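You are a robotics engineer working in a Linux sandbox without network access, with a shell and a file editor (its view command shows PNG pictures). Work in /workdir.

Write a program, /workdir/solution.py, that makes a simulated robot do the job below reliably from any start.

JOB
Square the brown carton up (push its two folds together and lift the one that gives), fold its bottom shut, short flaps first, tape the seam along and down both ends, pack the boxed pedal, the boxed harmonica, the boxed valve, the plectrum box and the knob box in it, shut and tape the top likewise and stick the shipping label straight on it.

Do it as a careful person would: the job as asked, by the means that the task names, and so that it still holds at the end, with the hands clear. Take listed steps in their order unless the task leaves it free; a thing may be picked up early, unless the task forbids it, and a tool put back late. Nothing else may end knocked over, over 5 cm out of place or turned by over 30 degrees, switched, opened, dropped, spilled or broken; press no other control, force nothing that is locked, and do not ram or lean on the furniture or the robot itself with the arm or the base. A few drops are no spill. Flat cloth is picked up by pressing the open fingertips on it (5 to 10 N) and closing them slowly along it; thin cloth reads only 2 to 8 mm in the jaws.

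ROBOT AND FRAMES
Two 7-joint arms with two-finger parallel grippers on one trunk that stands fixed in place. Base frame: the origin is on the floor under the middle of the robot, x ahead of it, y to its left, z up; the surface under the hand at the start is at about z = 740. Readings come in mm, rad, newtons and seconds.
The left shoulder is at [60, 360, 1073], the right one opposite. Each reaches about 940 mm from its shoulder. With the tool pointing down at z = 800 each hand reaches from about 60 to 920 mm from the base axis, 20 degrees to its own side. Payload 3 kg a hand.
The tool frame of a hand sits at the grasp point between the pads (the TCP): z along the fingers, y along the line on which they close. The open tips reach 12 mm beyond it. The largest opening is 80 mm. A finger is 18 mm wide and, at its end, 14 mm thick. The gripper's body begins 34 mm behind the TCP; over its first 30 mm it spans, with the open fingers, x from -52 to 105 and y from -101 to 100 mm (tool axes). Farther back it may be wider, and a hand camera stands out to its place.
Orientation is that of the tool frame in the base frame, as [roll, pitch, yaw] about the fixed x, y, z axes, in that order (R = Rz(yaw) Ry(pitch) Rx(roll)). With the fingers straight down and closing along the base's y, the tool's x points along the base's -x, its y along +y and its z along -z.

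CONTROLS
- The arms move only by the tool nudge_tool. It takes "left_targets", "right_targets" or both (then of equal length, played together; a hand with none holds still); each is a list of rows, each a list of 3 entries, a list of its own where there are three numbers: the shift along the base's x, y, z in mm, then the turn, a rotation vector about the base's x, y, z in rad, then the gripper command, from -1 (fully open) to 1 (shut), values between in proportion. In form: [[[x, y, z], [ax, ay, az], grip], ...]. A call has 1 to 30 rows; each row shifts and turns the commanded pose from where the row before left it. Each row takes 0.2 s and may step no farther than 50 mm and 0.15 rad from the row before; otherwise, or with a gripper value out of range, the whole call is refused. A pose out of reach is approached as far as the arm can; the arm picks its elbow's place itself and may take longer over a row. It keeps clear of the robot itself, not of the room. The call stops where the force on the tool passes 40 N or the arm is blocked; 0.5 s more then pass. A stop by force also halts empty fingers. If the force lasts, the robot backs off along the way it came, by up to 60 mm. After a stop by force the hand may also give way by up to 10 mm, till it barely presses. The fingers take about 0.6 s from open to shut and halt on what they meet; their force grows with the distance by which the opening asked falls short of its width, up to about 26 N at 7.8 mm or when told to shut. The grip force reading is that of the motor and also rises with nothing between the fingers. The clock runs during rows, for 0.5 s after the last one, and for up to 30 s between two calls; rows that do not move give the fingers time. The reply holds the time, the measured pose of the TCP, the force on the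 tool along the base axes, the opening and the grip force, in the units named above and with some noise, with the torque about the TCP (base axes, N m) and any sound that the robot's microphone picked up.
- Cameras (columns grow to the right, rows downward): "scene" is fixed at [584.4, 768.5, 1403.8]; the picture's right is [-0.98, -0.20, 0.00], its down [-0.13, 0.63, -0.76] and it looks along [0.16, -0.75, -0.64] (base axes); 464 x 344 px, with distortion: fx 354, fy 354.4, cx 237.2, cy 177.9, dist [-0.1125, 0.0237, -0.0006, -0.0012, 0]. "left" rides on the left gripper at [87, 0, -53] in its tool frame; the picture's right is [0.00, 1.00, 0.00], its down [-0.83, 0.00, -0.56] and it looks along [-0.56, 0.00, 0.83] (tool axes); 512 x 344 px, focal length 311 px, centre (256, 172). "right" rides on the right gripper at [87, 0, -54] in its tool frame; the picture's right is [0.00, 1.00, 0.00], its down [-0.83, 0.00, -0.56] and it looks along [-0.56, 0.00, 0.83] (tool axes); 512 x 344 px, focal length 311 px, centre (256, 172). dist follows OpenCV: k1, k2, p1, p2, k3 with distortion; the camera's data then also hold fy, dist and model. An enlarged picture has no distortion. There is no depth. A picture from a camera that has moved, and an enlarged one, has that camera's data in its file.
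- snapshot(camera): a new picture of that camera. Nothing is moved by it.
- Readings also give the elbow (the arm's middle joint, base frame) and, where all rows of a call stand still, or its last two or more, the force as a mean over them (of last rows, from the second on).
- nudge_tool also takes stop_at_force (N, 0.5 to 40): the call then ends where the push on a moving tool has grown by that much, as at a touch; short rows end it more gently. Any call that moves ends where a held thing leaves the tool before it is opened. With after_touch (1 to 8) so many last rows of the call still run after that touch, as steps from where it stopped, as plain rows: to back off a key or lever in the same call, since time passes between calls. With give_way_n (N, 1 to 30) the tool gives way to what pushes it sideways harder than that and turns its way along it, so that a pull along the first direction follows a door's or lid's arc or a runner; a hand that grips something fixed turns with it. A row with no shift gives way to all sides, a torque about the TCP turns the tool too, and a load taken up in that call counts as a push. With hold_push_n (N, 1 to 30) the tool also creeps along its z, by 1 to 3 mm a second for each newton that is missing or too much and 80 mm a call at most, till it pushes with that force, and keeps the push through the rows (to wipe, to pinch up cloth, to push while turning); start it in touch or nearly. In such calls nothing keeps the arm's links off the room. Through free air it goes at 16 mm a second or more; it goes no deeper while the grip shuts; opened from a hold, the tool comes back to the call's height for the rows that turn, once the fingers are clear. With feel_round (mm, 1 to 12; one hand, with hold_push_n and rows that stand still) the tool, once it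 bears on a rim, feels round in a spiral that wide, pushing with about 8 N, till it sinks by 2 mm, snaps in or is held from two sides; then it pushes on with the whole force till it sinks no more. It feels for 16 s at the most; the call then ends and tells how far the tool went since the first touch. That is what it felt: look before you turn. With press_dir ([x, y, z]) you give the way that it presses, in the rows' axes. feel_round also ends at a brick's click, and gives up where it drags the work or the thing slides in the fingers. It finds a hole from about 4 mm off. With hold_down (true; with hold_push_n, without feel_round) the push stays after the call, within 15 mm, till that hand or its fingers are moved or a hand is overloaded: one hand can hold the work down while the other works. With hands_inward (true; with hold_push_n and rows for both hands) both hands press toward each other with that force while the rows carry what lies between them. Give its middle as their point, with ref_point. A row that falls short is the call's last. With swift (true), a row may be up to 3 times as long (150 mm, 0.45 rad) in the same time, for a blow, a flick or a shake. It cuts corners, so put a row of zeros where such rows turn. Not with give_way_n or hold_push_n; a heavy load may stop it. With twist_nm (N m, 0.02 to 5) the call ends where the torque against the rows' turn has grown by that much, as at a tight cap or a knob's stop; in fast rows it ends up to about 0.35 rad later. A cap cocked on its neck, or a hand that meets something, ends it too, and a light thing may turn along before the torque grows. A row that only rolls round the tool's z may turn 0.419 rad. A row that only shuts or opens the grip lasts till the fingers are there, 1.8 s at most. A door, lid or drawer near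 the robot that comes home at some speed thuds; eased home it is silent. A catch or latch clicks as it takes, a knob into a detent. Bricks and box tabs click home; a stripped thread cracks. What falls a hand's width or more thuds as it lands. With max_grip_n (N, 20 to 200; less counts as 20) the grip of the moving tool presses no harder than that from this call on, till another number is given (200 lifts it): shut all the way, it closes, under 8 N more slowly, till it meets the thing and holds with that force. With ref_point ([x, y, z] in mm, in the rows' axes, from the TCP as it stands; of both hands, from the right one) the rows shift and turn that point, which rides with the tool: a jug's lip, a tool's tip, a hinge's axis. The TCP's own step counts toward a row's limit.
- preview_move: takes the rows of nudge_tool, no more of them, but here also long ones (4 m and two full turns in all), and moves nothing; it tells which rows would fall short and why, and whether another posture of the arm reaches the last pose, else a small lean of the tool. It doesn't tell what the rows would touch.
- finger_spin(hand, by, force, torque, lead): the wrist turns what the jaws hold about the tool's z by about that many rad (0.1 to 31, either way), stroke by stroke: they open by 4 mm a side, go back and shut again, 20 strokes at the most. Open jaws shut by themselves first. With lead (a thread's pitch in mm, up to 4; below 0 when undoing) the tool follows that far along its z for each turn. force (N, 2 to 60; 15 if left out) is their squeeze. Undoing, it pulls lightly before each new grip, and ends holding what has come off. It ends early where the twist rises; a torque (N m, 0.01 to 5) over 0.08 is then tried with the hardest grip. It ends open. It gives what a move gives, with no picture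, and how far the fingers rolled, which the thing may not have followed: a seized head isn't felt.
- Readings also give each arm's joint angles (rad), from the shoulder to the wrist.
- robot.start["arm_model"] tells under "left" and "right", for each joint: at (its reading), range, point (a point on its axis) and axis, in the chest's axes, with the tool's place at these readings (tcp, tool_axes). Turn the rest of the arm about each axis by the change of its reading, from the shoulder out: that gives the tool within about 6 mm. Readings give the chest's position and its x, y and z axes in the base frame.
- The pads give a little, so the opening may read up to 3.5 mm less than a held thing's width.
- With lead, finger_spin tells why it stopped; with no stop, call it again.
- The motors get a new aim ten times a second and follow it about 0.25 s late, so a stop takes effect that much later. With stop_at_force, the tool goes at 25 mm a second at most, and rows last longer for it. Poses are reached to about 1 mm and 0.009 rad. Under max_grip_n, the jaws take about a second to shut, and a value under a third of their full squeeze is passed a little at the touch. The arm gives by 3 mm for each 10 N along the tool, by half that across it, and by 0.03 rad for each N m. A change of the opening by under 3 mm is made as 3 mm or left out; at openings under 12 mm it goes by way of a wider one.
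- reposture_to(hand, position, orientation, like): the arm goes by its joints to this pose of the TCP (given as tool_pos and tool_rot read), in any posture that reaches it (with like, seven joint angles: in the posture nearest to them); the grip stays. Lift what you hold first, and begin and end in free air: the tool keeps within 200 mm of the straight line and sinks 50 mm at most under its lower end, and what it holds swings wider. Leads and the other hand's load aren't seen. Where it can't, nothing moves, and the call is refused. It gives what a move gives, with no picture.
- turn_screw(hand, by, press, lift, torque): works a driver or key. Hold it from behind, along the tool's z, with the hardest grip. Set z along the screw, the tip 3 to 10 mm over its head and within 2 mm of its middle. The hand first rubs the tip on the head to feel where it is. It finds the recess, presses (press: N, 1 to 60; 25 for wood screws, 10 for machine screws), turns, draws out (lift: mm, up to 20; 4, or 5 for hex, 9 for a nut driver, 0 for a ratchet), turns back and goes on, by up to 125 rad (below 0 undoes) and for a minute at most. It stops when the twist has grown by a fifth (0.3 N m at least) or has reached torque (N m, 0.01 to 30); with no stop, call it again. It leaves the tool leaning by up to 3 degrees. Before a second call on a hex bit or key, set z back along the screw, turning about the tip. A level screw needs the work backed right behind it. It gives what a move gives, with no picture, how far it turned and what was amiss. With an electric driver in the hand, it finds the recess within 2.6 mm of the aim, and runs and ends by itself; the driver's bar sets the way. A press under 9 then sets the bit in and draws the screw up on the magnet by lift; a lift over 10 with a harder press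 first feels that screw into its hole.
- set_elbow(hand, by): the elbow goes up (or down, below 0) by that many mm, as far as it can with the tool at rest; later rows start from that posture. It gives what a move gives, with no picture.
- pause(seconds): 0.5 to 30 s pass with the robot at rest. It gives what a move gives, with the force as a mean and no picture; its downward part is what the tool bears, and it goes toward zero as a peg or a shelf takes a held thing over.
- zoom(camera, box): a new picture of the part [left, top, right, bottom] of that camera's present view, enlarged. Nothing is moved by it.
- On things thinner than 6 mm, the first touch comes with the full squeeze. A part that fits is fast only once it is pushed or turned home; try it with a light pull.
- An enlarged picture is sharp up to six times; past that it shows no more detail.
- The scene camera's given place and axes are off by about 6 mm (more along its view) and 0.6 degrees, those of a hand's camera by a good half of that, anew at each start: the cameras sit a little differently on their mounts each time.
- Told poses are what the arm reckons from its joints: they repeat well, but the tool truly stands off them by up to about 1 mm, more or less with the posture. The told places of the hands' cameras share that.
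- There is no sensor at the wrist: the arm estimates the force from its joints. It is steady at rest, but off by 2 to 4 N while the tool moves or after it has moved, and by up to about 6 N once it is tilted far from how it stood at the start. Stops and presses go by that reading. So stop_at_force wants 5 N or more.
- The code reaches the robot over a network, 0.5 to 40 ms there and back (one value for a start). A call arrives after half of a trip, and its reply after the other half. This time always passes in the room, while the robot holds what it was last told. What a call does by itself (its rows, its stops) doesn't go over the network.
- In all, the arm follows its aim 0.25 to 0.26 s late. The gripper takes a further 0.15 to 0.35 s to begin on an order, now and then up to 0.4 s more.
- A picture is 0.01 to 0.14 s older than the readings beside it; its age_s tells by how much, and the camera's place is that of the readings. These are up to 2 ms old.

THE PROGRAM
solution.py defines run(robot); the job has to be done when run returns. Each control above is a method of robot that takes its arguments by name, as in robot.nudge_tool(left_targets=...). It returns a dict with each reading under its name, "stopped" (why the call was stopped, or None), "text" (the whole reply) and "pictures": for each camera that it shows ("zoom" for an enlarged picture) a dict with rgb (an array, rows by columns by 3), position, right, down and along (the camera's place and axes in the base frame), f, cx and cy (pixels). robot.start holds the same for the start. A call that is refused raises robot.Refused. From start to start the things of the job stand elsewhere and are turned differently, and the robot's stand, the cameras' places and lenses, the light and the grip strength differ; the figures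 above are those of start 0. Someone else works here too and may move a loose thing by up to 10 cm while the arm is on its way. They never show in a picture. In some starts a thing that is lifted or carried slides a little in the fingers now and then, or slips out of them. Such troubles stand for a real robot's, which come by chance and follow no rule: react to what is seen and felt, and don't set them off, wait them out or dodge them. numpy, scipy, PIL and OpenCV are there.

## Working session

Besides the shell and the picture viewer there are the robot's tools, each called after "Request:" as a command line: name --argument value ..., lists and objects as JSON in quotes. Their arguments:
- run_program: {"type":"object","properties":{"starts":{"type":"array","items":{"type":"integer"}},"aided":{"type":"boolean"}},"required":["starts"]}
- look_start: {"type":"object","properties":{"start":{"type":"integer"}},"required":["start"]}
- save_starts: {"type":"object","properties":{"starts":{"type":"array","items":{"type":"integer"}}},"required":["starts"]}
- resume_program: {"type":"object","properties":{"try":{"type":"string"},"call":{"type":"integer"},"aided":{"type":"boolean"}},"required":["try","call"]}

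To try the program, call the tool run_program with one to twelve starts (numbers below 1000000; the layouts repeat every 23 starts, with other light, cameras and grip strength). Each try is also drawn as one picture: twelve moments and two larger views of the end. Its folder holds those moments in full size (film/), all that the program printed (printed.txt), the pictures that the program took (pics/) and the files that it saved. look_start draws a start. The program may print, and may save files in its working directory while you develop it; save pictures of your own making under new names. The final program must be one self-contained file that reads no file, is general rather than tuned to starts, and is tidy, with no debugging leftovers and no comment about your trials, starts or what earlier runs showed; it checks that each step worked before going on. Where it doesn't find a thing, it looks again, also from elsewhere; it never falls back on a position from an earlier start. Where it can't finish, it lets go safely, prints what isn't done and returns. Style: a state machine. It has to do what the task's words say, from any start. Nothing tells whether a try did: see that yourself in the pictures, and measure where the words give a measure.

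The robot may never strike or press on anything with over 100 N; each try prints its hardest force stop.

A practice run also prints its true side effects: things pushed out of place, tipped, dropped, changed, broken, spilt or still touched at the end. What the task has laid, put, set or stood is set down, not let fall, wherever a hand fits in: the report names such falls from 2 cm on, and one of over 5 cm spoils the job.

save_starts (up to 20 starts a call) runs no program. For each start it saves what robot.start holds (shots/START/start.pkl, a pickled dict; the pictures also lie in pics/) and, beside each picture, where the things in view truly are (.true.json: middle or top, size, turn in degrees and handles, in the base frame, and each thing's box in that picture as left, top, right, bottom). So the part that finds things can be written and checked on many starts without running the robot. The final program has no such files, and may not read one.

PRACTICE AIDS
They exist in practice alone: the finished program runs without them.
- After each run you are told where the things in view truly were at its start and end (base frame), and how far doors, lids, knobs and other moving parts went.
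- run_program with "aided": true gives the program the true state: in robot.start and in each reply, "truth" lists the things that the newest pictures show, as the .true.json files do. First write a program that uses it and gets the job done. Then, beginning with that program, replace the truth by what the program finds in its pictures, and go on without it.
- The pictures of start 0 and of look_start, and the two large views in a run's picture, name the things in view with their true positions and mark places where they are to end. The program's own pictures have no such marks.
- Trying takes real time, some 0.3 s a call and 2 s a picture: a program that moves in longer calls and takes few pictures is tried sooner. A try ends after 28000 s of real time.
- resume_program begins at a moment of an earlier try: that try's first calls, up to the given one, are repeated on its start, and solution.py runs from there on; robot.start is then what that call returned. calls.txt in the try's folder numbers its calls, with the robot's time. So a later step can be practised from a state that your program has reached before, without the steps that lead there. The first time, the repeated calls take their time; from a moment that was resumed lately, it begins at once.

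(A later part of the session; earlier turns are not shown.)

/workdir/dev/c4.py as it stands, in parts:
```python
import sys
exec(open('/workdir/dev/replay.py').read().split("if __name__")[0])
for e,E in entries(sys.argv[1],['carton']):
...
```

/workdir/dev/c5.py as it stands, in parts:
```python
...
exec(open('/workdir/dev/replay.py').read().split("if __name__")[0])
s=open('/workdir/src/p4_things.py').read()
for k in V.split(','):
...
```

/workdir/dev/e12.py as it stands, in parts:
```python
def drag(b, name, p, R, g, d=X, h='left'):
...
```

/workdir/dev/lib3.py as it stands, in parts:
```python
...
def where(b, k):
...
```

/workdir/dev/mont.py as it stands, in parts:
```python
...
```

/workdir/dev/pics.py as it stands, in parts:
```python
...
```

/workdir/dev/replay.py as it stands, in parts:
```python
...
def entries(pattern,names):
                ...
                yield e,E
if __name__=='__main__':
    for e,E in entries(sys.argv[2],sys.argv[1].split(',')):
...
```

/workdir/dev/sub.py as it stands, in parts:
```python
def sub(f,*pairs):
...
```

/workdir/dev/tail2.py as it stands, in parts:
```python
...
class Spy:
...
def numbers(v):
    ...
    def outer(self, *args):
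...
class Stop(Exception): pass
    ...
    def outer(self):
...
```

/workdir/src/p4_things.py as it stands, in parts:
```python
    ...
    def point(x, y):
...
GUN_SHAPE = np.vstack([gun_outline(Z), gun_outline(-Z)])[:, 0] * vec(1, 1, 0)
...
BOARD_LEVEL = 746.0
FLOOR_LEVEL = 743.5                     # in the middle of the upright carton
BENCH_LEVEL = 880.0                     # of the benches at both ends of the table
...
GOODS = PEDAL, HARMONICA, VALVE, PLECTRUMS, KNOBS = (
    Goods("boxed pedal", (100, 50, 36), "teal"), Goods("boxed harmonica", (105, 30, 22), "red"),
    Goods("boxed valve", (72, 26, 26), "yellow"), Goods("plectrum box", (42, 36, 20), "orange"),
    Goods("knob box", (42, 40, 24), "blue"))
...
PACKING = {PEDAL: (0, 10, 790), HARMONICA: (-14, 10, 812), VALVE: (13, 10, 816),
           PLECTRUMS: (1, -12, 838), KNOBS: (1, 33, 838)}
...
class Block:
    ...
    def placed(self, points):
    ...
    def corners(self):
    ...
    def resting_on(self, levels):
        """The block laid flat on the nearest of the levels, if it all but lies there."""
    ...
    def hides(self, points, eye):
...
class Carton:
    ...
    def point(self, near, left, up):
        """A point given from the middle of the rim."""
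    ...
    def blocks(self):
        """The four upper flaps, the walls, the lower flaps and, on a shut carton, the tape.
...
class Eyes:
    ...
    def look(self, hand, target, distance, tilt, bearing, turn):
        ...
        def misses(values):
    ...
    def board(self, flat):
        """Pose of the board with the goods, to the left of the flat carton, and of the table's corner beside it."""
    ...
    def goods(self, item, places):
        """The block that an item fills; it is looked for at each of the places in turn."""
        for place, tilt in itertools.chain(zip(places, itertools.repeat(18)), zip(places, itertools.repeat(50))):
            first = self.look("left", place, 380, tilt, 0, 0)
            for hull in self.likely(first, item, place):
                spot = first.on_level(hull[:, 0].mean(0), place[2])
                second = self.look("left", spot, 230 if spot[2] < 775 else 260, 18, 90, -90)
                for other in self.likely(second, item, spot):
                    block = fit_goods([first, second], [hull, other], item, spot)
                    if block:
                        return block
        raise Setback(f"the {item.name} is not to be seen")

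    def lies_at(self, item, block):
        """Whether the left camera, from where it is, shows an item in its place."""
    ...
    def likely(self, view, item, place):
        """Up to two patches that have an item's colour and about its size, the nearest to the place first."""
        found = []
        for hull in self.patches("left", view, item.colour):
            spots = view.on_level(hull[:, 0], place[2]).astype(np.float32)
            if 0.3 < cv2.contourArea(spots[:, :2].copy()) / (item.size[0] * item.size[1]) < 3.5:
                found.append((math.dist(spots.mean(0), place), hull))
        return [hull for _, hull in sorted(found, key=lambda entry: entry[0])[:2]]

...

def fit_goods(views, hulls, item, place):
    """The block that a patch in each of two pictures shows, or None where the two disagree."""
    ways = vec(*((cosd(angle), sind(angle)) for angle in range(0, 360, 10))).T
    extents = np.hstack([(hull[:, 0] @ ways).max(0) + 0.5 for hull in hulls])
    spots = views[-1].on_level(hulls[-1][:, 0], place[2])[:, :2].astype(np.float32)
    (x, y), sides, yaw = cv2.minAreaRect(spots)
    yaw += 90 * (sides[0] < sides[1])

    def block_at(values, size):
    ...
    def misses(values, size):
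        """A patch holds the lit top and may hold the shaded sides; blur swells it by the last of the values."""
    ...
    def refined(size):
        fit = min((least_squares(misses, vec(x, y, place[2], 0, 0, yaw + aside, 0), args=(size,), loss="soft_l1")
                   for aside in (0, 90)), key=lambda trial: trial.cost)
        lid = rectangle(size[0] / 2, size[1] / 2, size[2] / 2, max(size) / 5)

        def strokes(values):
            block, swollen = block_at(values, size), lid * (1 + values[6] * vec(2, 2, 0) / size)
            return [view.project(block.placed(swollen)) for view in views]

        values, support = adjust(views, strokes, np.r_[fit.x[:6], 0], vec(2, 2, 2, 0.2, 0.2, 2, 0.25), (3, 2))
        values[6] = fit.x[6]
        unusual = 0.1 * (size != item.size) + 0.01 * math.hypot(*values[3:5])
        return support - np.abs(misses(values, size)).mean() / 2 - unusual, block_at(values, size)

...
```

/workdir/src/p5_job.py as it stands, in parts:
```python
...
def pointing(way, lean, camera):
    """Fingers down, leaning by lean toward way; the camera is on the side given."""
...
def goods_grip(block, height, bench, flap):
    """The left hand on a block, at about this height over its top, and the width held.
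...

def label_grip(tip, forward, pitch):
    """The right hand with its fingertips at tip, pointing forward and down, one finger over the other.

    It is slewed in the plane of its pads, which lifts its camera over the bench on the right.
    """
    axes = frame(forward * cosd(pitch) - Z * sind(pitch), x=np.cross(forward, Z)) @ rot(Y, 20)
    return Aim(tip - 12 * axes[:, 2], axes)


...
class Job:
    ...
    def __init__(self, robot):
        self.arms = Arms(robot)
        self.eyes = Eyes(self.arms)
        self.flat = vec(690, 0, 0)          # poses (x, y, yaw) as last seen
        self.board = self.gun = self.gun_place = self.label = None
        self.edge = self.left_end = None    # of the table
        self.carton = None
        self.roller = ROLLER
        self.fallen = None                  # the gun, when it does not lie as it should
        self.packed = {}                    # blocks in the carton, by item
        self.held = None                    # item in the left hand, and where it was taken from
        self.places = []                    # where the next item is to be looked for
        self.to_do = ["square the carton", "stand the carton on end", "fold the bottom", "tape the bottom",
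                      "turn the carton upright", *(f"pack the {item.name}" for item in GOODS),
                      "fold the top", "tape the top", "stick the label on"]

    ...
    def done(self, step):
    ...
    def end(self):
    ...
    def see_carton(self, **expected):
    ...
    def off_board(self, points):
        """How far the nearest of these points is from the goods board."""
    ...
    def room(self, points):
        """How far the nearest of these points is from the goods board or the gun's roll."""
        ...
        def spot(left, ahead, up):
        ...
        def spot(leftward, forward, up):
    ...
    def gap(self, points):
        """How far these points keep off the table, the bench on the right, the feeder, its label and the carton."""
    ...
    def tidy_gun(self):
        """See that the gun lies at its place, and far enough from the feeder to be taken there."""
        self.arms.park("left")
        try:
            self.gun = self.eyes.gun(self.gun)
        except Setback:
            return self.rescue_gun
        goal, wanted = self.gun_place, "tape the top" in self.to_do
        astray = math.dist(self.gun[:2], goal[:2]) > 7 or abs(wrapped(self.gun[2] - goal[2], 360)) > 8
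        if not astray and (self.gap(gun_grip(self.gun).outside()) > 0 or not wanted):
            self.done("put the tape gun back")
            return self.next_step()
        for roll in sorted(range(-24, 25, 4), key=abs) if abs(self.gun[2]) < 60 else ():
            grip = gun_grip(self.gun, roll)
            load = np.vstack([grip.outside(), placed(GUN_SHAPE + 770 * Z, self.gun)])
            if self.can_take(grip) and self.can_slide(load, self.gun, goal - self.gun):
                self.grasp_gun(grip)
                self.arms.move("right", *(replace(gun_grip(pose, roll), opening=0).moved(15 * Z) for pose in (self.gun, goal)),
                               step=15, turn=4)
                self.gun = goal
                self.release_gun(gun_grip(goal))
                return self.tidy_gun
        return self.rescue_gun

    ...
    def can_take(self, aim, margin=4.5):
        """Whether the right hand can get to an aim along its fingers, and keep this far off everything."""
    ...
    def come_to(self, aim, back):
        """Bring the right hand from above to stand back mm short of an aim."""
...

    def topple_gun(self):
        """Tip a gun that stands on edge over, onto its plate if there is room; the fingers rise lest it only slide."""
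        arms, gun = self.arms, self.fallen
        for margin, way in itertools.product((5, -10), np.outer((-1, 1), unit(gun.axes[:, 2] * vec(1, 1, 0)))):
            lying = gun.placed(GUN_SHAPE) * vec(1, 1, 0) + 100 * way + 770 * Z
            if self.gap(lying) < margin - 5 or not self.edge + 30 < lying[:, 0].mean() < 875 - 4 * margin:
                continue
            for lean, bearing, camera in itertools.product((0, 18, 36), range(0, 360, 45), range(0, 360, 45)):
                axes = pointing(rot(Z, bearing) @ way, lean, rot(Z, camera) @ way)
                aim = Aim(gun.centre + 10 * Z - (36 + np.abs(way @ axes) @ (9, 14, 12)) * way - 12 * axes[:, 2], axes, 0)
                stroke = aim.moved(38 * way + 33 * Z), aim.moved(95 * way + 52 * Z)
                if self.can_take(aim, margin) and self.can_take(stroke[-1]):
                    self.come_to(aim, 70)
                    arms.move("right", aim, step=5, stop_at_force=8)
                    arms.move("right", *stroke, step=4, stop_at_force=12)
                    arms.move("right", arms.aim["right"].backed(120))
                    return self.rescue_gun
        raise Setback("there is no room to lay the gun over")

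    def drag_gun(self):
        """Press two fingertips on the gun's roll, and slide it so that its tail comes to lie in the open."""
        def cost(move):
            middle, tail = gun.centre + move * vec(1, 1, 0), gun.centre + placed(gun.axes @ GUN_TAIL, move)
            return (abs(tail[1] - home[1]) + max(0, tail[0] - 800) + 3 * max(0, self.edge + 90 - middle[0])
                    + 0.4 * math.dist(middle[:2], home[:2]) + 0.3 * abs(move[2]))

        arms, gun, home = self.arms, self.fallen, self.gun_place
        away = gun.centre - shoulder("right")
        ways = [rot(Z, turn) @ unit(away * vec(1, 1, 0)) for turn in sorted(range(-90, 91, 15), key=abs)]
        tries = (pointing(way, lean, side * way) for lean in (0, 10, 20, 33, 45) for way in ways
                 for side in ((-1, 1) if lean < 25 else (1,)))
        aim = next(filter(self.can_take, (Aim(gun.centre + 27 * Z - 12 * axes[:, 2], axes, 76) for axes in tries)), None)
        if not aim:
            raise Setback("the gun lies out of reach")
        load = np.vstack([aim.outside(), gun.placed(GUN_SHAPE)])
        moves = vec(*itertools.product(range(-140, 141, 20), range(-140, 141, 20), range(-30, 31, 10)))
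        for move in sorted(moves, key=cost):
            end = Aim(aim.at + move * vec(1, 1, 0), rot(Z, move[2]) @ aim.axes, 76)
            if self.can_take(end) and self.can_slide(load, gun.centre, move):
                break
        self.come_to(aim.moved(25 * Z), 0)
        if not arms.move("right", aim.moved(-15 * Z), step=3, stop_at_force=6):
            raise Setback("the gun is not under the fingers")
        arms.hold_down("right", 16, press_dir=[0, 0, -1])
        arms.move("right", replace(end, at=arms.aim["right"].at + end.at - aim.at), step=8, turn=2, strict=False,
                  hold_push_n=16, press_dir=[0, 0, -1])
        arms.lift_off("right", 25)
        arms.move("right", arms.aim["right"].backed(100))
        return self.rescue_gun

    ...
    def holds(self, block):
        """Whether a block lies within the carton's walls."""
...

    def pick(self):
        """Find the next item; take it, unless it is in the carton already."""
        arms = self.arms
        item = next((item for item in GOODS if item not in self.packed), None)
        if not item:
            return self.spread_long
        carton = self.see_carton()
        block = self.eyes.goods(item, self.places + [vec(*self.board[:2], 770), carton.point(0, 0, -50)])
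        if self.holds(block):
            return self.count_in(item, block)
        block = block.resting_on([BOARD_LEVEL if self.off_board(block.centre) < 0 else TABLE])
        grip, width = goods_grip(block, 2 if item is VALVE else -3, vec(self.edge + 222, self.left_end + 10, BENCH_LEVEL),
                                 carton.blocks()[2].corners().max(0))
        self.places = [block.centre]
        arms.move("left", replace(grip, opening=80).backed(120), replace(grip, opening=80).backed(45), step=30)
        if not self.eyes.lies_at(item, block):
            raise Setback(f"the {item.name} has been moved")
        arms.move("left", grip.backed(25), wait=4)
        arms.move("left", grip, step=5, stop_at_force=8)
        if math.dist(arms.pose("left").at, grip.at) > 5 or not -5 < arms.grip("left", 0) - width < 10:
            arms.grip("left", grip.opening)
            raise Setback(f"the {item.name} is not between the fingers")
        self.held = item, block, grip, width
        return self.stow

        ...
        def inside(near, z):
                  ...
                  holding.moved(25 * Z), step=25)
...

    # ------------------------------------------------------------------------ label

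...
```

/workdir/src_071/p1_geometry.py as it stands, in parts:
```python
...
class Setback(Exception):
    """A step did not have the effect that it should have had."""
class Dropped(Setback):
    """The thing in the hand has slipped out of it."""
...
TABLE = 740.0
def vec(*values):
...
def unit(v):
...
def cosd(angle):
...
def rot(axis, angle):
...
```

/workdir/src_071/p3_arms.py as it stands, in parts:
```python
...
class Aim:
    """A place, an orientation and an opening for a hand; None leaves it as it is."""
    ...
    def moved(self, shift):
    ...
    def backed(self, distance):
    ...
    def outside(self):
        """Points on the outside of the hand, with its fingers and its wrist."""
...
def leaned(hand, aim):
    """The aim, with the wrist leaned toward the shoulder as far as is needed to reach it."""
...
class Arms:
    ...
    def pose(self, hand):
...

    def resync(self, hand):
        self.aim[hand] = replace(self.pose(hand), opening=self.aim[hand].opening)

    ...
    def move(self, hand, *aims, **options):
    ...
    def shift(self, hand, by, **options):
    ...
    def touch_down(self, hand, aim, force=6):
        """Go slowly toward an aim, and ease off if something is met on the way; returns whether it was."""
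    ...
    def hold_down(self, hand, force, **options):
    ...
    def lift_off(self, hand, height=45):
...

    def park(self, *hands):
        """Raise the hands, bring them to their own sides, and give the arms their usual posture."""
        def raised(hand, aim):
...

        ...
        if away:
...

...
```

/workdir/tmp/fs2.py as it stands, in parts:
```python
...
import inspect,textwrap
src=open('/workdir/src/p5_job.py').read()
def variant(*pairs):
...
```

View /workdir/tmp/m.png

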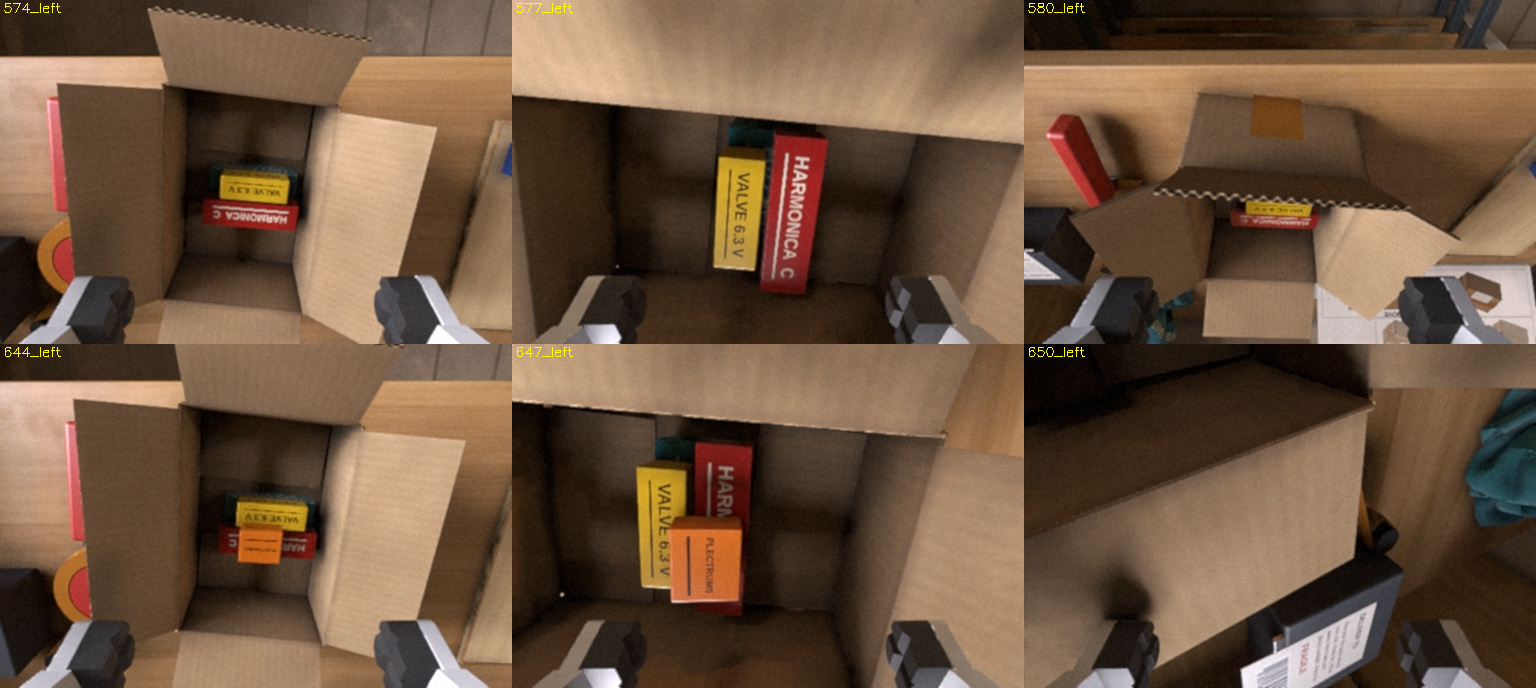

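```bash
cd /workdir; grep -h "see goods" runs/0{69,71,72}_*/log.txt | awk '{print $NF}' | sort | uniq -c; grep "see goods" runs/0{69,71,72}_*/log.txt | grep -E "FAIL|BAD" | cut -c1-170; cat > dev/g1.py <<'E'
import sys; sys.argv=['x']+sys.argv[1:]
src=open('/workdir/dev/replay.py').read(); exec(src[:src.index("if __name__")])
import re
s=open('/workdir/src/p4_things.py').read(); s=s[s.index('def fit_goods'):]
s=s.replace("        return support - np.abs","        print('    ',size,'sup %.2f miss %.2f'%(support,np.abs(misses(values, size)).mean()),values) if size==item.size or 1 else 0\n        return support - np.abs")
exec(s)
for e,E in entries(sys.argv[1],['goods']):
    if str(e['call']) not in sys.argv[2:]: continue
    print(e['run'],e['call'],e['args'][0].name,'truth',e['truth'] and numbers(e['truth']),'mount',e['mount']['left'])
    try: print(numbers(E.goods(*e['args'])))
    except (Out,Setback): print('fail')
E
python3 dev/g1.py 072_start55 519 587 457
```

```text
    288 x2
      2 x3
      7 x4
      4 x5
runs/069_start23/log.txt:     see goods boxed harmonica 796,296,751,-90,0.7 err 0.8,1.2,-6.2,0.2,0.7 BAD #406 x2
runs/069_start23/log.txt:     see goods boxed harmonica 680,-4.6,785,84,0.5 err 0.6,1.4,-6.0,-0.9,0.5 BAD #426 x2
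runs/069_start23/log.txt:     see goods boxed valve 726,295,752,-90,0.4 err 1.1,0.3,-6.7,0.4,0.4 BAD #438 x2
runs/069_start23/log.txt:     see goods plectrum box 663,-25,814,85,0.6 err 2.1,0.1,-0.6,0.8,-11 BAD #510 x2
runs/069_start23/log.txt:     see goods knob box 665,22,817,86,3.7 err 0.5,1.5,-0.3,1.6,-7.3 BAD #542 x2
runs/069_start24/log.txt:     see goods boxed valve 736,271,752,84,0.4 err 0.5,-0.7,-7.0,0.5,0.4 BAD #431 x2
runs/069_start27/log.txt:     see goods plectrum box 662,22,816,86,0.6 err 0.9,-0.6,0.6,3.3,-11 BAD #709 x2
runs/069_start29/log.txt:     see goods boxed valve 796,247,752,89,0.8 err 0.8,-2.4,-6.5,-0.3,0.8 BAD #418 x2
runs/069_start29/log.txt:     see goods plectrum box 663,-43,813,-4.2,0.4 err 0.7,-1.6,-2.2,1.8,-9.6 BAD #473 x2
runs/069_start29/log.txt:     see goods knob box 668,0.2,816,-4.0,0.9 err -0.0,-2.8,-0.7,2.0,-9.1 BAD #505 x2
runs/069_start33/log.txt:     see goods boxed harmonica 706,295,751,-77,0.1 err -0.7,-0.8,-6.2,-0.2,0.1 BAD #405 x2
runs/069_start35/log.txt:     see goods boxed valve 670,222,753,-90,0.3 err -0.2,-1.4,-6.1,0.2,0.3 BAD #455 x2
runs/069_start35/log.txt:     see goods plectrum box 656,-89,818,85,1.3 err 0.1,-1.3,2.5,-0.4,-11 BAD #510 x2
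runs/069_start36/log.txt:     see goods plectrum box 663,-43,817,-4.5,0.5 err 1.0,-0.8,1.9,0.5,-11 BAD #519 x2
runs/069_start37/log.txt:     see goods boxed harmonica 735,329,748,86,0.5 err 0.4,-0.0,-9.0,0.9,0.5 BAD #588 x2
runs/069_start39/log.txt:     see goods boxed valve 717,201,751,88,0.0 err 1.1,-1.0,-7.6,-0.5,0.0 BAD #405 x2
runs/069_start39/log.txt:     see goods plectrum box 661,-83,815,84,0.4 err 2.3,2.1,0.1,0.2,-11 BAD #460 x2
runs/069_start39/log.txt:     see goods knob box 664,-36,814,85,2.0 err 1.2,0.6,-3.1,1.8,-9.0 BAD #492 x2
runs/069_start42/log.txt:     see goods plectrum box 669,-32,815,85,0.8 err 2.7,0.5,0.2,0.5,-11 BAD #502 x2
runs/069_start44/log.txt:     see goods boxed valve 692,182,751,90,0.4 err -0.0,-1.0,-8.0,-0.4,0.4 BAD #426 x2
runs/069_start44/log.txt:     see goods plectrum box 658,-89,817,86,3.5 err 1.3,0.5,1.5,0.4,-8.5 BAD #481 x2
runs/069_start44/log.txt:     see goods knob box 662,-39,816,86,0.9 err 0.3,-0.4,-1.2,0.4,-9.1 BAD #513 x2
runs/071_start25/log.txt:     see goods boxed valve 667,244,752,89,0.1 err 0.8,-0.3,-7.1,0.8,0.1 BAD #441 x2
runs/071_start26/log.txt:     see goods boxed harmonica 774,170,749,8.9,0.4 err 1.0,-0.8,-6.5,-0.1,0.4 BAD #491 x5
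runs/071_start27/log.txt:     see goods plectrum box 657,22,814,85,0.3 err 1.0,-0.9,-0.7,0.9,-12 BAD #512 x2
runs/071_start28/log.txt:     see goods plectrum box 658,-35,817,88,0.9 err 0.1,-0.1,1.8,2.1,-11 BAD #488 x2
runs/071_start28/log.txt:     see goods knob box 662,12,818,86,0.7 err -1.3,-0.0,1.1,2.2,-10 BAD #520 x2
runs/071_start32/log.txt:     see goods plectrum box 661,4.7,816,87,1.0 err 0.6,-0.3,1.2,1.5,-11 BAD #469 x2
runs/071_start32/log.txt:     see goods knob box 665,50,815,86,4.7 err 0.1,-0.2,-1.9,0.9,-6.3 BAD #501 x2
runs/071_start34/log.txt:     see goods plectrum box 666,-29,818,83,0.2 err 2.4,1.1,3.2,-1.2,-13 BAD #495 x2
runs/071_start36/log.txt:     see goods plectrum box 665,-40,817,85,0.5 err 0.6,-0.2,2.2,1.1,-13 BAD #520 x2
runs/071_start37/log.txt:     see goods plectrum box 662,-28,813,-3.8,0.3 err -0.0,-0.6,-2.2,2.2,-9.7 BAD #539 x2
runs/071_start40/log.txt:     see goods boxed valve 676,272,750,-90,0.3 err 2.4,-0.9,-8.7,-0.9,0.3 BAD #520 x2
runs/071_start40/log.txt:     see goods plectrum box 670,-34,815,82,0.6 err 3.1,0.1,-0.1,-0.8,-11 BAD #575 x2
runs/071_start40/log.txt:     see goods knob box 675,12,816,84,1.7 err 2.1,0.5,-1.4,0.6,-9.3 BAD #607 x2
runs/072_start46/log.txt:     see goods boxed valve 645,-3.6,783,83,2.0 err -1.5,-1.6,-10,0.1,2.0 BAD #564 x2
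runs/072_start47/log.txt:     see goods knob box 659,9.1,845,85,0.7 err -0.4,2.1,6.1,0.2,0.7 BAD #561 x2
runs/072_start53/log.txt:     see goods plectrum box 659,-37,809,82,6.9 err 0.4,0.3,-5.5,-1.0,6.9 BAD #645 x2
runs/072_start55/log.txt:     see goods boxed valve FAIL true 647,27,792,85,0.0 BAD #519 x4
runs/072_start55/log.txt:     see goods plectrum box FAIL true 660,-74,814,-80,8.0 BAD #587 x5
runs/072_start58/log.txt:     see goods boxed harmonica 664,-101,818,86,34 err -0.1,-0.8,-2.0,0.6,34 BAD #434 x2
runs/072_start65/log.txt:     see goods plectrum box 662,-30,813,84,0.7 err 1.1,0.5,-2.1,-0.2,-12 BAD #589 x2
runs/072_start65/log.txt:     see goods knob box 666,16,818,85,4.6 err -0.4,0.5,0.9,1.2,-7.4 BAD #621 x2
runs/072_start67/log.txt:     see goods boxed pedal 800,183,771,-90,25 err -1.1,1.0,-2.9,0.0,25 BAD #463 x4
072_start55 457 boxed harmonica truth [679.  22. 791.  85.   0.] mount [ 0.9 -3.   1.7 -0.2 -0.1 -0.1]
     (105, 30, 22) sup 0.75 miss 0.29 [678.2  21.3 787.1   0.4   0.4  84.1   0.5]
     (105, 22, 30) sup 0.92 miss 0.71 [679.9  20.1 782.4   6.1   1.1  84.5   2.7]
     (30, 22, 105) sup 0.62 miss 1.65 [680.5  28.9 779.9   8.2  47.4 267.8   9.3]
[678.2  21.3 787.1  84.1   0.6]
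072_start55 519 boxed valve truth [647.  27. 792.  85.   0.] mount [ 0.9 -3.   1.7 -0.2 -0.1 -0.1]
     (72, 26, 26) sup 0.29 miss 0.65 [649.6  27.8 782.3  -7.4 -10.3  85.2   1.9]
     (26, 26, 72) sup 0.50 miss 1.51 [653.4  30.9 774.3 -44.4   7.3 168.5   6.5]
     (72, 26, 26) sup 0.46 miss 1.83 [644.9  31.1 788.3   0.3 -10.2  79.6  -4.7]
     (26, 26, 72) sup 0.56 miss 2.14 [633.1  32.1 775.6  24.8   2.1  82.4   9.4]
fail
072_start55 587 plectrum box truth [660. -74. 814. -80.   8.] mount [ 0.9 -3.   1.7 -0.2 -0.1 -0.1]
     (42, 36, 20) sup 0.56 miss 1.04 [674.8   8.6 811.8  -6.9 -10.1  87.    0.9]
     (36, 20, 42) sup 0.33 miss 1.08 [673.1  12.3 804.8  -5.  -16.5 100.8   7.7]
     (42, 20, 36) sup 0.39 miss 1.14 [673.6  11.2 804.4  -6.1 -14.8 103.4   6.4]
     (42, 36, 20) sup 0.56 miss 7.76 [ 760.4 -195.1  828.4   30.8  -20.6  140.   -13.7]
     (36, 20, 42) sup 0.42 miss 4.44 [ 720.2 -171.4  847.    45.7  -38.7  129.6   -5.3]
     (42, 20, 36) sup 0.57 miss 5.12 [ 726.1 -171.9  848.2   34.1  -26.3  138.8   -7.4]
     (42, 36, 20) sup 0.58 miss 12.14 [ 2150.5  -699.9 -1186.7     0.4     0.     94.4    37.7]
     (36, 20, 42) sup 0.33 miss 11.43 [ 6019.6 -2401.1 -6375.7     0.2    -0.1   462.6    39.2]
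     (42, 20, 36) sup 0.36 miss 11.85 [ 2627.3  -909.1 -1847.1     0.5    -0.2   462.     38.7]
fail
```

```bash
cd /workdir; python3 dev/pics.py runs/072_start56 3 1 264 309 312 387 390 302 2>&1 | tail -2; awk '$1>=505 && $1<=520' runs/072_start55/trace.txt | grep -E "stow" | sed 's/q\[[^]]*\]//g' | cut -c1-150;  grep -E "tape:60[3-9]|feel" runs/072_start58/trace.txt | sed 's/q\[[^]]*\]//g' | cut -c1-100 | sed -n 14,34p
```

```text
506 1099s stow:849 nud l[702 396 804] F[-2  1  2] o24.8 g30  
507 1105s stow:850 nud l[647  24 874] F[0 0 4] o24.8 g30  
508 1106s stow:852 nud l[646  25 831] F[-4  0  2] o24.8 g30  
509 1108s stow:853 nud l[647  24 816] F[-2 -3  4] o24.8 g30  stopped in row 7 (left hand): the force on the tool changed by as much as was asked; the 
510 1109s stow:853 nud l[647  25 818] F[-1 -2  3] o24.8 g30  
511 1110s stow:856 nud l[648  25 821] F[-2  0  0] o24.8 g30  
512 1111s stow:857 nud l[647  25 816] F[-3  0  4] o24.8 g30  stopped in row 3 (left hand): the force on the tool changed by as much as was asked; the 
513 1112s stow:857 nud l[647  26 817] F[-2 -1  2] o24.8 g30  
514 1114s stow:861 nud l[647  25 818] F[-1 -1  2] o34.8 g0  
515 1116s stow:863 nud l[648  25 875] F[-2  0  2] o34.8 g0  
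516 1117s stow:864 nud l[658  25 955] F[-1  0  3] o34.8 g0  
517 1120s stow:868 nud l[ 599   26 1042] F[-1 -3  1] o79.9 g0  
518 1121s stow:868 nud l[ 599   26 1042] F[-2 -3  2] o79.9 g0  
520 1125s stow:868 nud l[663  37 898] F[-1  0  1] o79.9 g0  
231 552s feel:586 nud r[ 792  -88 1112] F[ 1 -4 -2] o21.8 g31  
232 553s feel:586 nud r[ 792  -88 1110] F[ 1 -4 -3] o21.8 g31  
233 554s feel:586 nud r[ 792  -88 1109] F[ 1 -4 -3] o21.8 g31  
234 555s feel:586 nud r[ 792  -89 1107] F[ 1 -4 -3] o21.8 g31  
235 556s feel:586 nud r[ 793  -88 1106] F[ 0 -4 -2] o21.8 g31  
236 557s feel:586 nud r[ 792  -89 1104] F[ 1 -3 -2] o21.8 g31  
237 558s feel:586 nud r[ 792  -88 1103] F[ 1 -3 -2] o21.8 g31  
238 560s feel:586 nud r[ 792  -88 1102] F[ 1 -3  2] o21.8 g31  
239 561s feel:586 nud r[ 792  -88 1102] F[ 1 -3  4] o21.8 g31  
240 564s tape:609 nud r[ 725  -80 1105] F[ 3 -4  6] o21.8 g32  
248 593s feel:582 nud r[367 -37 981] F[ 0 -4 -4] o21.8 g30  
249 594s feel:583 nud r[367 -37 981] F[ 0 -4 -4] o21.8 g31  
250 595s feel:586 nud r[370 -38 981] F[ 0 -5 -4] o21.8 g31  
251 596s feel:586 nud r[372 -38 981] F[ 0 -5 -4] o21.8 g31  
252 597s feel:586 nud r[372 -38 981] F[-1 -5 -4] o21.8 g31  
253 598s feel:586 nud r[374 -38 981] F[ 0 -5 -4] o21.8 g31  
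254 599s feel:586 nud r[374 -38 981] F[-2 -4 -4] o21.8 g31  
255 600s feel:586 nud r[375 -39 981] F[-5 -4 -3] o21.8 g31  
256 602s feel:586 nud r[375 -39 981] F[-4 -4 -3] o21.8 g31  
257 603s feel:586 nud r[376 -38 980] F[-5 -5 -3] o21.8 g31  
258 604s feel:586 nud r[376 -38 980] F[-7 -5 -2] o21.8 g31  
```

View /workdir/tmp/m.png

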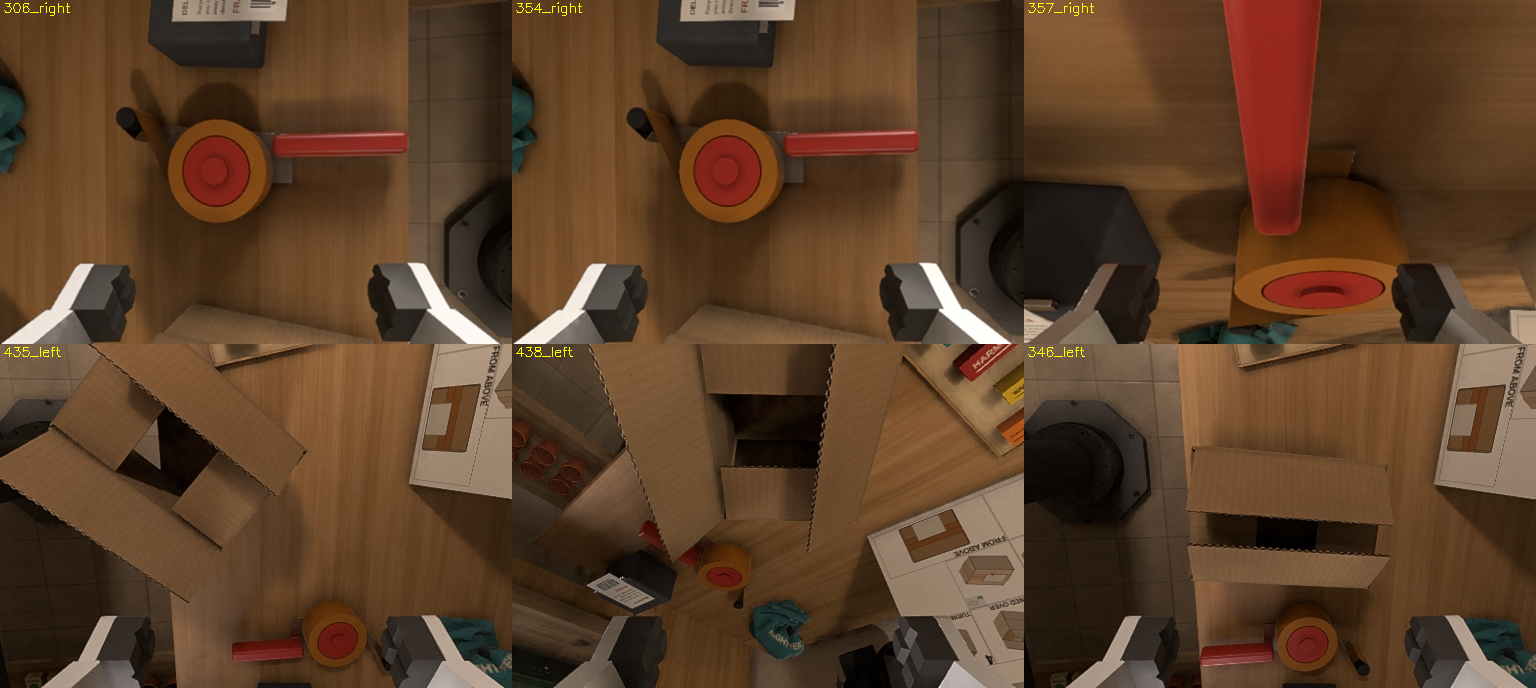

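```bash
cd /workdir; cp -r src src_072; cat > tmp/e73.py <<'E'
exec(open('dev/sub.py').read())
sub('src/p4_things.py',
("""second = self.look("left", spot, 230 if spot[2] < 775 else 260, 18, 90, -90)""",
 """second = self.look("left", spot, 255, 18, 90, -90)"""),
('''        """Up to two patches that have an item's colour and about its size, the nearest to the place first."""
''','''        """Up to two patches that have an item's colour and about its size, the nearest to the place first.

        Those far to its right are left out: the tape gun is red and orange too.
        """
'''),
("""            if 0.3 < cv2.contourArea(spots[:, :2].copy()) / (item.size[0] * item.size[1]) < 3.5:
""","""            share = cv2.contourArea(spots[:, :2].copy()) / (item.size[0] * item.size[1])
            if 0.3 < share < 3.5 and spots[:, 1].mean() > place[1] - 170:
"""))
sub('src/p3_arms.py',
("""    def resync(self, hand):
""","""    def torque(self, hand):
        return vec(*self.reply[hand + "_wrist_torque"])

    def resync(self, hand):
"""),
("""    def park(self, *hands):
""","""    def drag(self, hand, start, end, force, step):
        \"\"\"Press the fingertips on the thing under start, and take it along by friction as far as to end.\"\"\"
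        if not self.move(hand, start.moved(-15 * Z), step=3, stop_at_force=6):
            raise Setback(f"nothing is under the {hand} fingers")
        self.hold_down(hand, force, press_dir=[0, 0, -1])
        self.move(hand, replace(end, at=self.aim[hand].at + end.at - start.at), step=step, turn=2, strict=False,
                  hold_push_n=force, press_dir=[0, 0, -1])
        self.lift_off(hand, 25)
        self.move(hand, self.aim[hand].backed(100))

    def park(self, *hands):
"""))
s=open('src/p5_job.py').read()
a=s.index("    def topple_gun(self):"); b=s.index("    def drag_gun(self):")
s=s[:a]+'''    def topple_gun(self):
        """Press on top of a gun that stands on edge and draw it over, onto its plate if there is room."""
        gun = self.fallen
        nose = replace(gun, centre=gun.placed(vec(88, -38, 0)), size=(76, 70, 54))
        for margin, way in itertools.product((5, -10), np.outer((-1, 1), unit(gun.axes[:, 2] * vec(1, 1, 0)))):
            lying = gun.placed(GUN_SHAPE) * vec(1, 1, 0) + 100 * way + 770 * Z
            if self.gap(lying) < margin - 5 or not self.edge + 30 < lying[:, 0].mean() < 875 - 4 * margin:
                continue
            for lean, bearing, camera in itertools.product((0, 14, 28, 42), range(0, 360, 45), range(0, 360, 30)):
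                axes = pointing(rot(Z, bearing) @ -way, lean, rot(Z, camera) @ way)
                aim = Aim(gun.centre + 55 * Z - 12 * axes[:, 2], axes, 0)
                if self.can_take(aim) and self.can_take(aim.moved(72 * way - 20 * Z)) and nose.gap(aim.outside()) > 8:
                    self.come_to(aim.moved(25 * Z), 0)
                    self.arms.drag("right", aim, aim.moved(72 * way), 10, 3)
                    return self.rescue_gun
        raise Setback("there is no room to lay the gun over")

'''+s[b:]
a=s.index("""        if not arms.move("right", aim.moved(-15 * Z), step=3, stop_at_force=6):"""); b=s.index("        return self.rescue_gun",a)
s=s[:a]+"""        self.arms.drag("right", aim, end, 16, 8)
"""+s[b:]
s=s.replace("        arms, gun, home = self.arms, self.fallen, self.gun_place\n","        gun, home = self.fallen, self.gun_place\n")
a=s.index("    def pick(self):"); b=s.index("    # ------------------------------------------------------------------------ label")
s=s[:a]+'''    def inside(self, near, left, z):
        """The left hand at this point in the carton; it leans so as to keep its body in the middle."""
        carton, roll = self.carton, np.interp(near, (-18, -6, 8, 16), (-12, 0, 0, 7))
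        return Aim(carton.point(near, left, z - carton.rim), rot(carton.left, roll) @ pointing(carton.left, 18, carton.left))

    def heights(self, near, left, half_near, half_left):
        """A grid over a rectangle in the carton, and how high the packed goods reach at its points."""
        grid = vec(*itertools.product(np.linspace(-half_near, half_near, 13), np.linspace(-half_left, half_left, 13)))
        spots = self.carton.point(near, left, 0) + grid @ vec(self.carton.near, self.carton.left)
        levels = [np.where(block.hides(spots * vec(1, 1, 0), spots + 100 * Z), block.top(), 0) for block in self.packed.values()]
        return grid.astype(np.float32), np.max(levels + [np.full(len(grid), FLOOR_LEVEL)], axis=0)

    def pick(self):
        """Find the next item, wherever it may have fallen, and take it."""
        arms = self.arms
        item = next((item for item in GOODS if item not in self.packed), None)
        if not item:
            return self.spread_long
        carton = self.see_carton()
        block = self.eyes.goods(item, self.places + [vec(*self.board[:2], 770), carton.point(0, 0, -50)])
        self.places = [block.centre]
        if self.holds(block):
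            return self.stow if self.take_again(item, block) else self.count_in(item, block)
        block = block.resting_on([BOARD_LEVEL if self.off_board(block.centre) < 0 else TABLE])
        grip, width = goods_grip(block, 2 if item is VALVE else -3, vec(self.edge + 222, self.left_end + 10, BENCH_LEVEL),
                                 carton.blocks()[2].corners().max(0))
        arms.move("left", replace(grip, opening=80).backed(120), replace(grip, opening=80).backed(45), step=30)
        if not self.eyes.lies_at(item, block):
            raise Setback(f"the {item.name} has been moved")
        arms.move("left", grip.backed(32), wait=4)
        unloaded = arms.torque("left")
        arms.move("left", grip, step=5, stop_at_force=8)
        if math.dist(arms.pose("left").at, grip.at) > 5:
            self.make_room(block, grip, arms.torque("left") - unloaded)
            return self.pick
        self.shut_on(item, block, grip, width)
        return self.stow

    def shut_on(self, item, block, grip, width):
        if not -5 < self.arms.grip("left", 0) - width < 10:
            self.arms.grip("left", grip.opening)
            raise Setback(f"the {item.name} is not between the fingers")
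        self.held = item, block, grip, width

    def make_room(self, block, grip, torque):
        """Draw a block away from what one finger has come down on; the torque tells which finger."""
        across = unit(grip.axes[:, 1] * vec(1, 1, 0))
        lid = Aim(vec(*block.centre[:2], block.top()) - 12 * grip.axes[:, 2], grip.axes, 0)
        self.arms.move("left", grip.backed(45), replace(lid, opening=grip.opening).moved(35 * Z), lid.moved(25 * Z), step=10, wait=4)
        self.arms.drag("left", lid, lid.moved(-14 * np.sign(torque @ np.cross(across, Z)) * across), 10, 3)

    def take_again(self, item, block):
        """Take hold of an item that has fallen into the carton, if the hand gets at it, so as to lay it properly."""
        arms, carton = self.arms, self.carton
        block = self.on_stack(block)
        near, left = (block.centre - carton.point(0, 0, 0)) @ vec(carton.near, carton.left).T
        squareness, width = max(zip(np.abs(carton.near @ block.axes), block.size))
        z = max(block.top() - 3, self.heights(near, left, width / 2 + 22, 12)[1].max() + 14, 777)
        if (item in self.taken_again or abs(near) > 24 or not -20 < left < 40 or width > 55 or z > block.top() + 6
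                or min(squareness, block.axes[2, 2]) < cosd(20)):
            return False
        self.taken_again.add(item)
        grip = replace(self.inside(near, left, z), opening=width + 16)
        arms.move("left", replace(leaned("left", self.inside(0, left, 955)), opening=grip.opening),
                  self.inside(near, left, max(z + 30, 850)), step=25, wait=2)
        arms.touch_down("left", grip)
        self.shut_on(item, block, arms.aim["left"], width)
        return True

    def on_stack(self, block):
        return block.resting_on([FLOOR_LEVEL, *(under.top() for under in self.packed.values())])

    def count_in(self, item, block):
        self.packed[item] = self.on_stack(block)
        self.places = []
        self.done(f"pack the {item.name}")
        return self.pick

    def planned_place(self, item):
        """Where (near, left) an item belongs in the stack."""
        middle = (self.packed[PEDAL].centre - self.carton.point(0, 0, 0)) @ self.carton.near if self.packed else -3
        return np.clip(middle, -9, 6) + PACKING[item][0], PACKING[item][1]

    def resting_place(self, item, size):
        """Where (near, left) a block can lie safely on those before it, the height of its bed, and that under the fingers."""
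        def cost(place):
            grid, levels = self.heights(*place, size[0] / 2 + 4, size[1] / 2)
            margin = cv2.pointPolygonTest(cv2.convexHull(grid[levels > levels.max() - 6]), (0, 0), True)
            top = levels.max() + size[2]
            swept = abs(place[0]) + size[0] / 2 - np.interp(top, (783, 809, 833), (55, 38, 31))
            return math.dist(place, wanted) + 3 * max(0, 7 - margin) + 4 * max(0, top - PACKING[item][2]) + 5 * max(0, swept)

        wanted = self.planned_place(item)
        place = min(itertools.product(range(-24, 25), range(-17, 39, 5) if size[1] < 50 else (6, 10, 14)), key=cost)
        return (place, self.heights(*place, size[0] / 2, size[1] / 2)[1].max(),
                self.heights(*place, size[0] / 2 + 20, 12)[1].max())

    def stow(self):
        """Lift the held item straight up, carry it over the carton, and lower it onto its place."""
        arms, carton = self.arms, self.carton
        item, block, grip, width = self.held
        size = width, block.size[0] + block.size[1] - width, block.size[2]
        (near, left), bed, beside = self.resting_place(item, size)
        hang, over = grip.at[2] - block.corners()[:, 2].min(), leaned("left", self.inside(0, left, 955))
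        self.places = [carton.point(0, 0, -50), block.centre]
        arms.shift("left", 30 * Z, step=10)
        if not self.holds(block):
            arms.move("left", aloft(grip), over, step=25)
        arms.move("left", self.inside(near, left, 875), step=25)
        arms.move("left", self.inside(near, left, max(bed + hang, beside + 16, 777) + 14), step=10)
        arms.touch_down("left", self.inside(near, left, 775))
        if item is VALVE and beside > bed + 10:     # slide it onto the pedal, with the harmonica before it
            near = np.clip(self.planned_place(item)[0], near - 12, near)
            arms.move("left", self.inside(near, left, arms.aim["left"].at[2] + 3), step=2)
            arms.touch_down("left", self.inside(near, left, 775))
        if arms.pose("left").opening < 15:
            raise Dropped(f"the {item.name} has left the fingers")
        if arms.pose("left").at[2] - hang < bed - 7:
            bed = FLOOR_LEVEL
        arms.grip("left", arms.pose("left").opening + 10)
        self.held = None
        arms.move("left", self.inside(near, left, 875), step=10)
        arms.move("left", over)
        block = Block(carton.point(near, left, bed + size[2] / 2 - carton.rim), rot(Z, carton.yaw), size)
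        with contextlib.suppress(Setback):      # others may hide it
            block = self.eyes.goods(item, [block.centre])
        return self.count_in(item, block) if self.holds(block) else self.pick

    def put_back(self):
        arms, (_, block, grip, _) = self.arms, self.held
        holding = replace(grip, opening=0)
        arms.move("left", Aim(vec(*arms.aim["left"].at[:2], 960)), aloft(grip), holding.moved(25 * Z), step=25)
        arms.move("left", holding.moved(-5 * Z), step=3, stop_at_force=6)
        arms.grip("left", grip.opening)
        self.held, self.places = None, [block.centre]
        arms.move("left", grip.backed(30), replace(aloft(grip), opening=None), step=25)
        return self.spread_long

'''+s[b:]
s=s.replace('''def label_grip(''','''def aloft(grip):
    """The left hand shut, straight over a grip, and high enough for its load to clear the carton's flaps."""
    return leaned("left", Aim(vec(*grip.at[:2], 955), grip.axes, 0))


def label_grip(''',1)
s=s.replace('''        self.places = []                    # where the next item is to be looked for
''','''        self.places = []                    # where the next item is to be looked for
        self.taken_again = set()            # items that have been taken once more after falling into the carton
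''')
open('src/p5_job.py','w').write(s)
E
python3 tmp/e73.py; grep -n "def can_take" -A4 src/p5_job.py; grep -n "can_take(.*,.*)" src/p5_job.py | head; cat dev/dry2.py | head -60
```

```text
668:    def can_take(self, aim, margin=4.5):
669-        """Whether the right hand can get to an aim along its fingers, and keep this far off everything."""
670-        return (in_reach("right", aim) and -1.15 < swing_and_twist("right", aim.axes)[3] < 3.6
671-                and all(self.gap(aim.backed(back).outside()) > margin for back in (0, 50, 100)))
672-
549:            if self.can_take(grip) and self.can_slide(load, self.gun, goal - self.gun):
668:    def can_take(self, aim, margin=4.5):
686:            if self.can_take(aim) and replace(gun, size=(160, 130, 54)).gap(aim.outside()) > 5:
736:            if self.can_take(end) and self.can_slide(load, gun.centre, move):
"""dry run of the gun rescue on random fallen poses"""
import sys; N=sys.argv[1:]; sys.argv=sys.argv[:1]
src=open('/workdir/dev/dry.py').read(); exec(src[:src.index('for a in sys.argv')])
body=src[src.index('    i=int(a)'):src.index("    j=J(r)")]
import textwrap, time
rng=np.random.default_rng(int(N[0]))
for trial in range(int(N[1])):
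    a=rng.integers(23); exec(textwrap.dedent(body)); j=J(r); j.eyes=Stub(j.arms); r.state='survey'; j.survey(); r.worst={}; r.gone.add('gunX')
    j.carton=replace(j.work_place(rng.choice(['upright','bottom up'])),flaps=AJAR)
    while 1:
        rest=rng.choice(list(GUN_RESTS),p=[.1,.2,.2,.5]); ax,h=GUN_RESTS[rest]
        g=Block(vec(rng.uniform(edge+100,880),j.gun_place[1]+rng.uniform(-60,150),h),rot(Z,rng.uniform(-180,180))@ax,(110,110,54))
        if j.gap(g.placed(GUN_SHAPE)*vec(1,1,0)+770*Z)>0: break
    Fake.boxes=(lambda old: lambda s:[b for b in old(s) if b[0] not in('roll','handle','nose')])(Fake.boxes)
    cur=[g]; j.eyes.fallen_gun=lambda p: cur[0]; log=[]; state=j.rescue_gun; t0=time.time()
    print('==',a,j.carton.stance,'home',j.gun_place.round(),'carton y %.0f'%j.carton.y,rest,g.centre.round(),'yaw %.0f'%math.degrees(math.atan2(g.axes[1,0],g.axes[0,0])),end=': ')
    try:
        for k in range(14):
            r.state=state.__name__; r.width['right']=22 if r.state=='lay_gun' else 0; g=cur[0]
            if r.state=='tidy_gun': break
            if r.state=='drag_gun':
                mv=[]; j.can_slide=lambda p,pv,m:(mv.append(m),Job.can_slide(j,p,pv,m))[1]; nt=r.nudge_tool; r.nudge_tool=lambda **kw:{**nt(**kw),**({'stopped':'as was asked'} if 'stop_at_force' in kw else {})}
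            if r.state=='topple_gun': sh=[]; j.arms.move=lambda h,*a,**kw:(kw.get('stop_at_force')==12 and sh.append((a[1].at-a[0].at)*vec(1,1,0)),Arms.move(j.arms,h,*a,**kw))[1]
            state=state()
            if r.state=='drag_gun': del r.nudge_tool; m=mv[-1]; cur[0]=replace(g,centre=g.centre+m*vec(1,1,0),axes=rot(Z,m[2])@g.axes); print('drag',m,end=' ')
            if r.state=='topple_gun':
                w=unit(sh[0]); ax=rot(np.cross(Z,w),90)@g.axes; cur[0]=replace(g,centre=(g.centre+85*w)*vec(1,1,0)+767*Z,axes=ax); print('topple to','A' if ax[2,2]>0 else 'B',end=' ')
            if r.state=='lay_gun': print('lay',end=' ')
    except Setback as e: print('SETBACK',e,end='')
    print('%.0fs'%(time.time()-t0))
    for (s_,k_),(b,m) in r.worst.items(): print('      ',s_,m)
```

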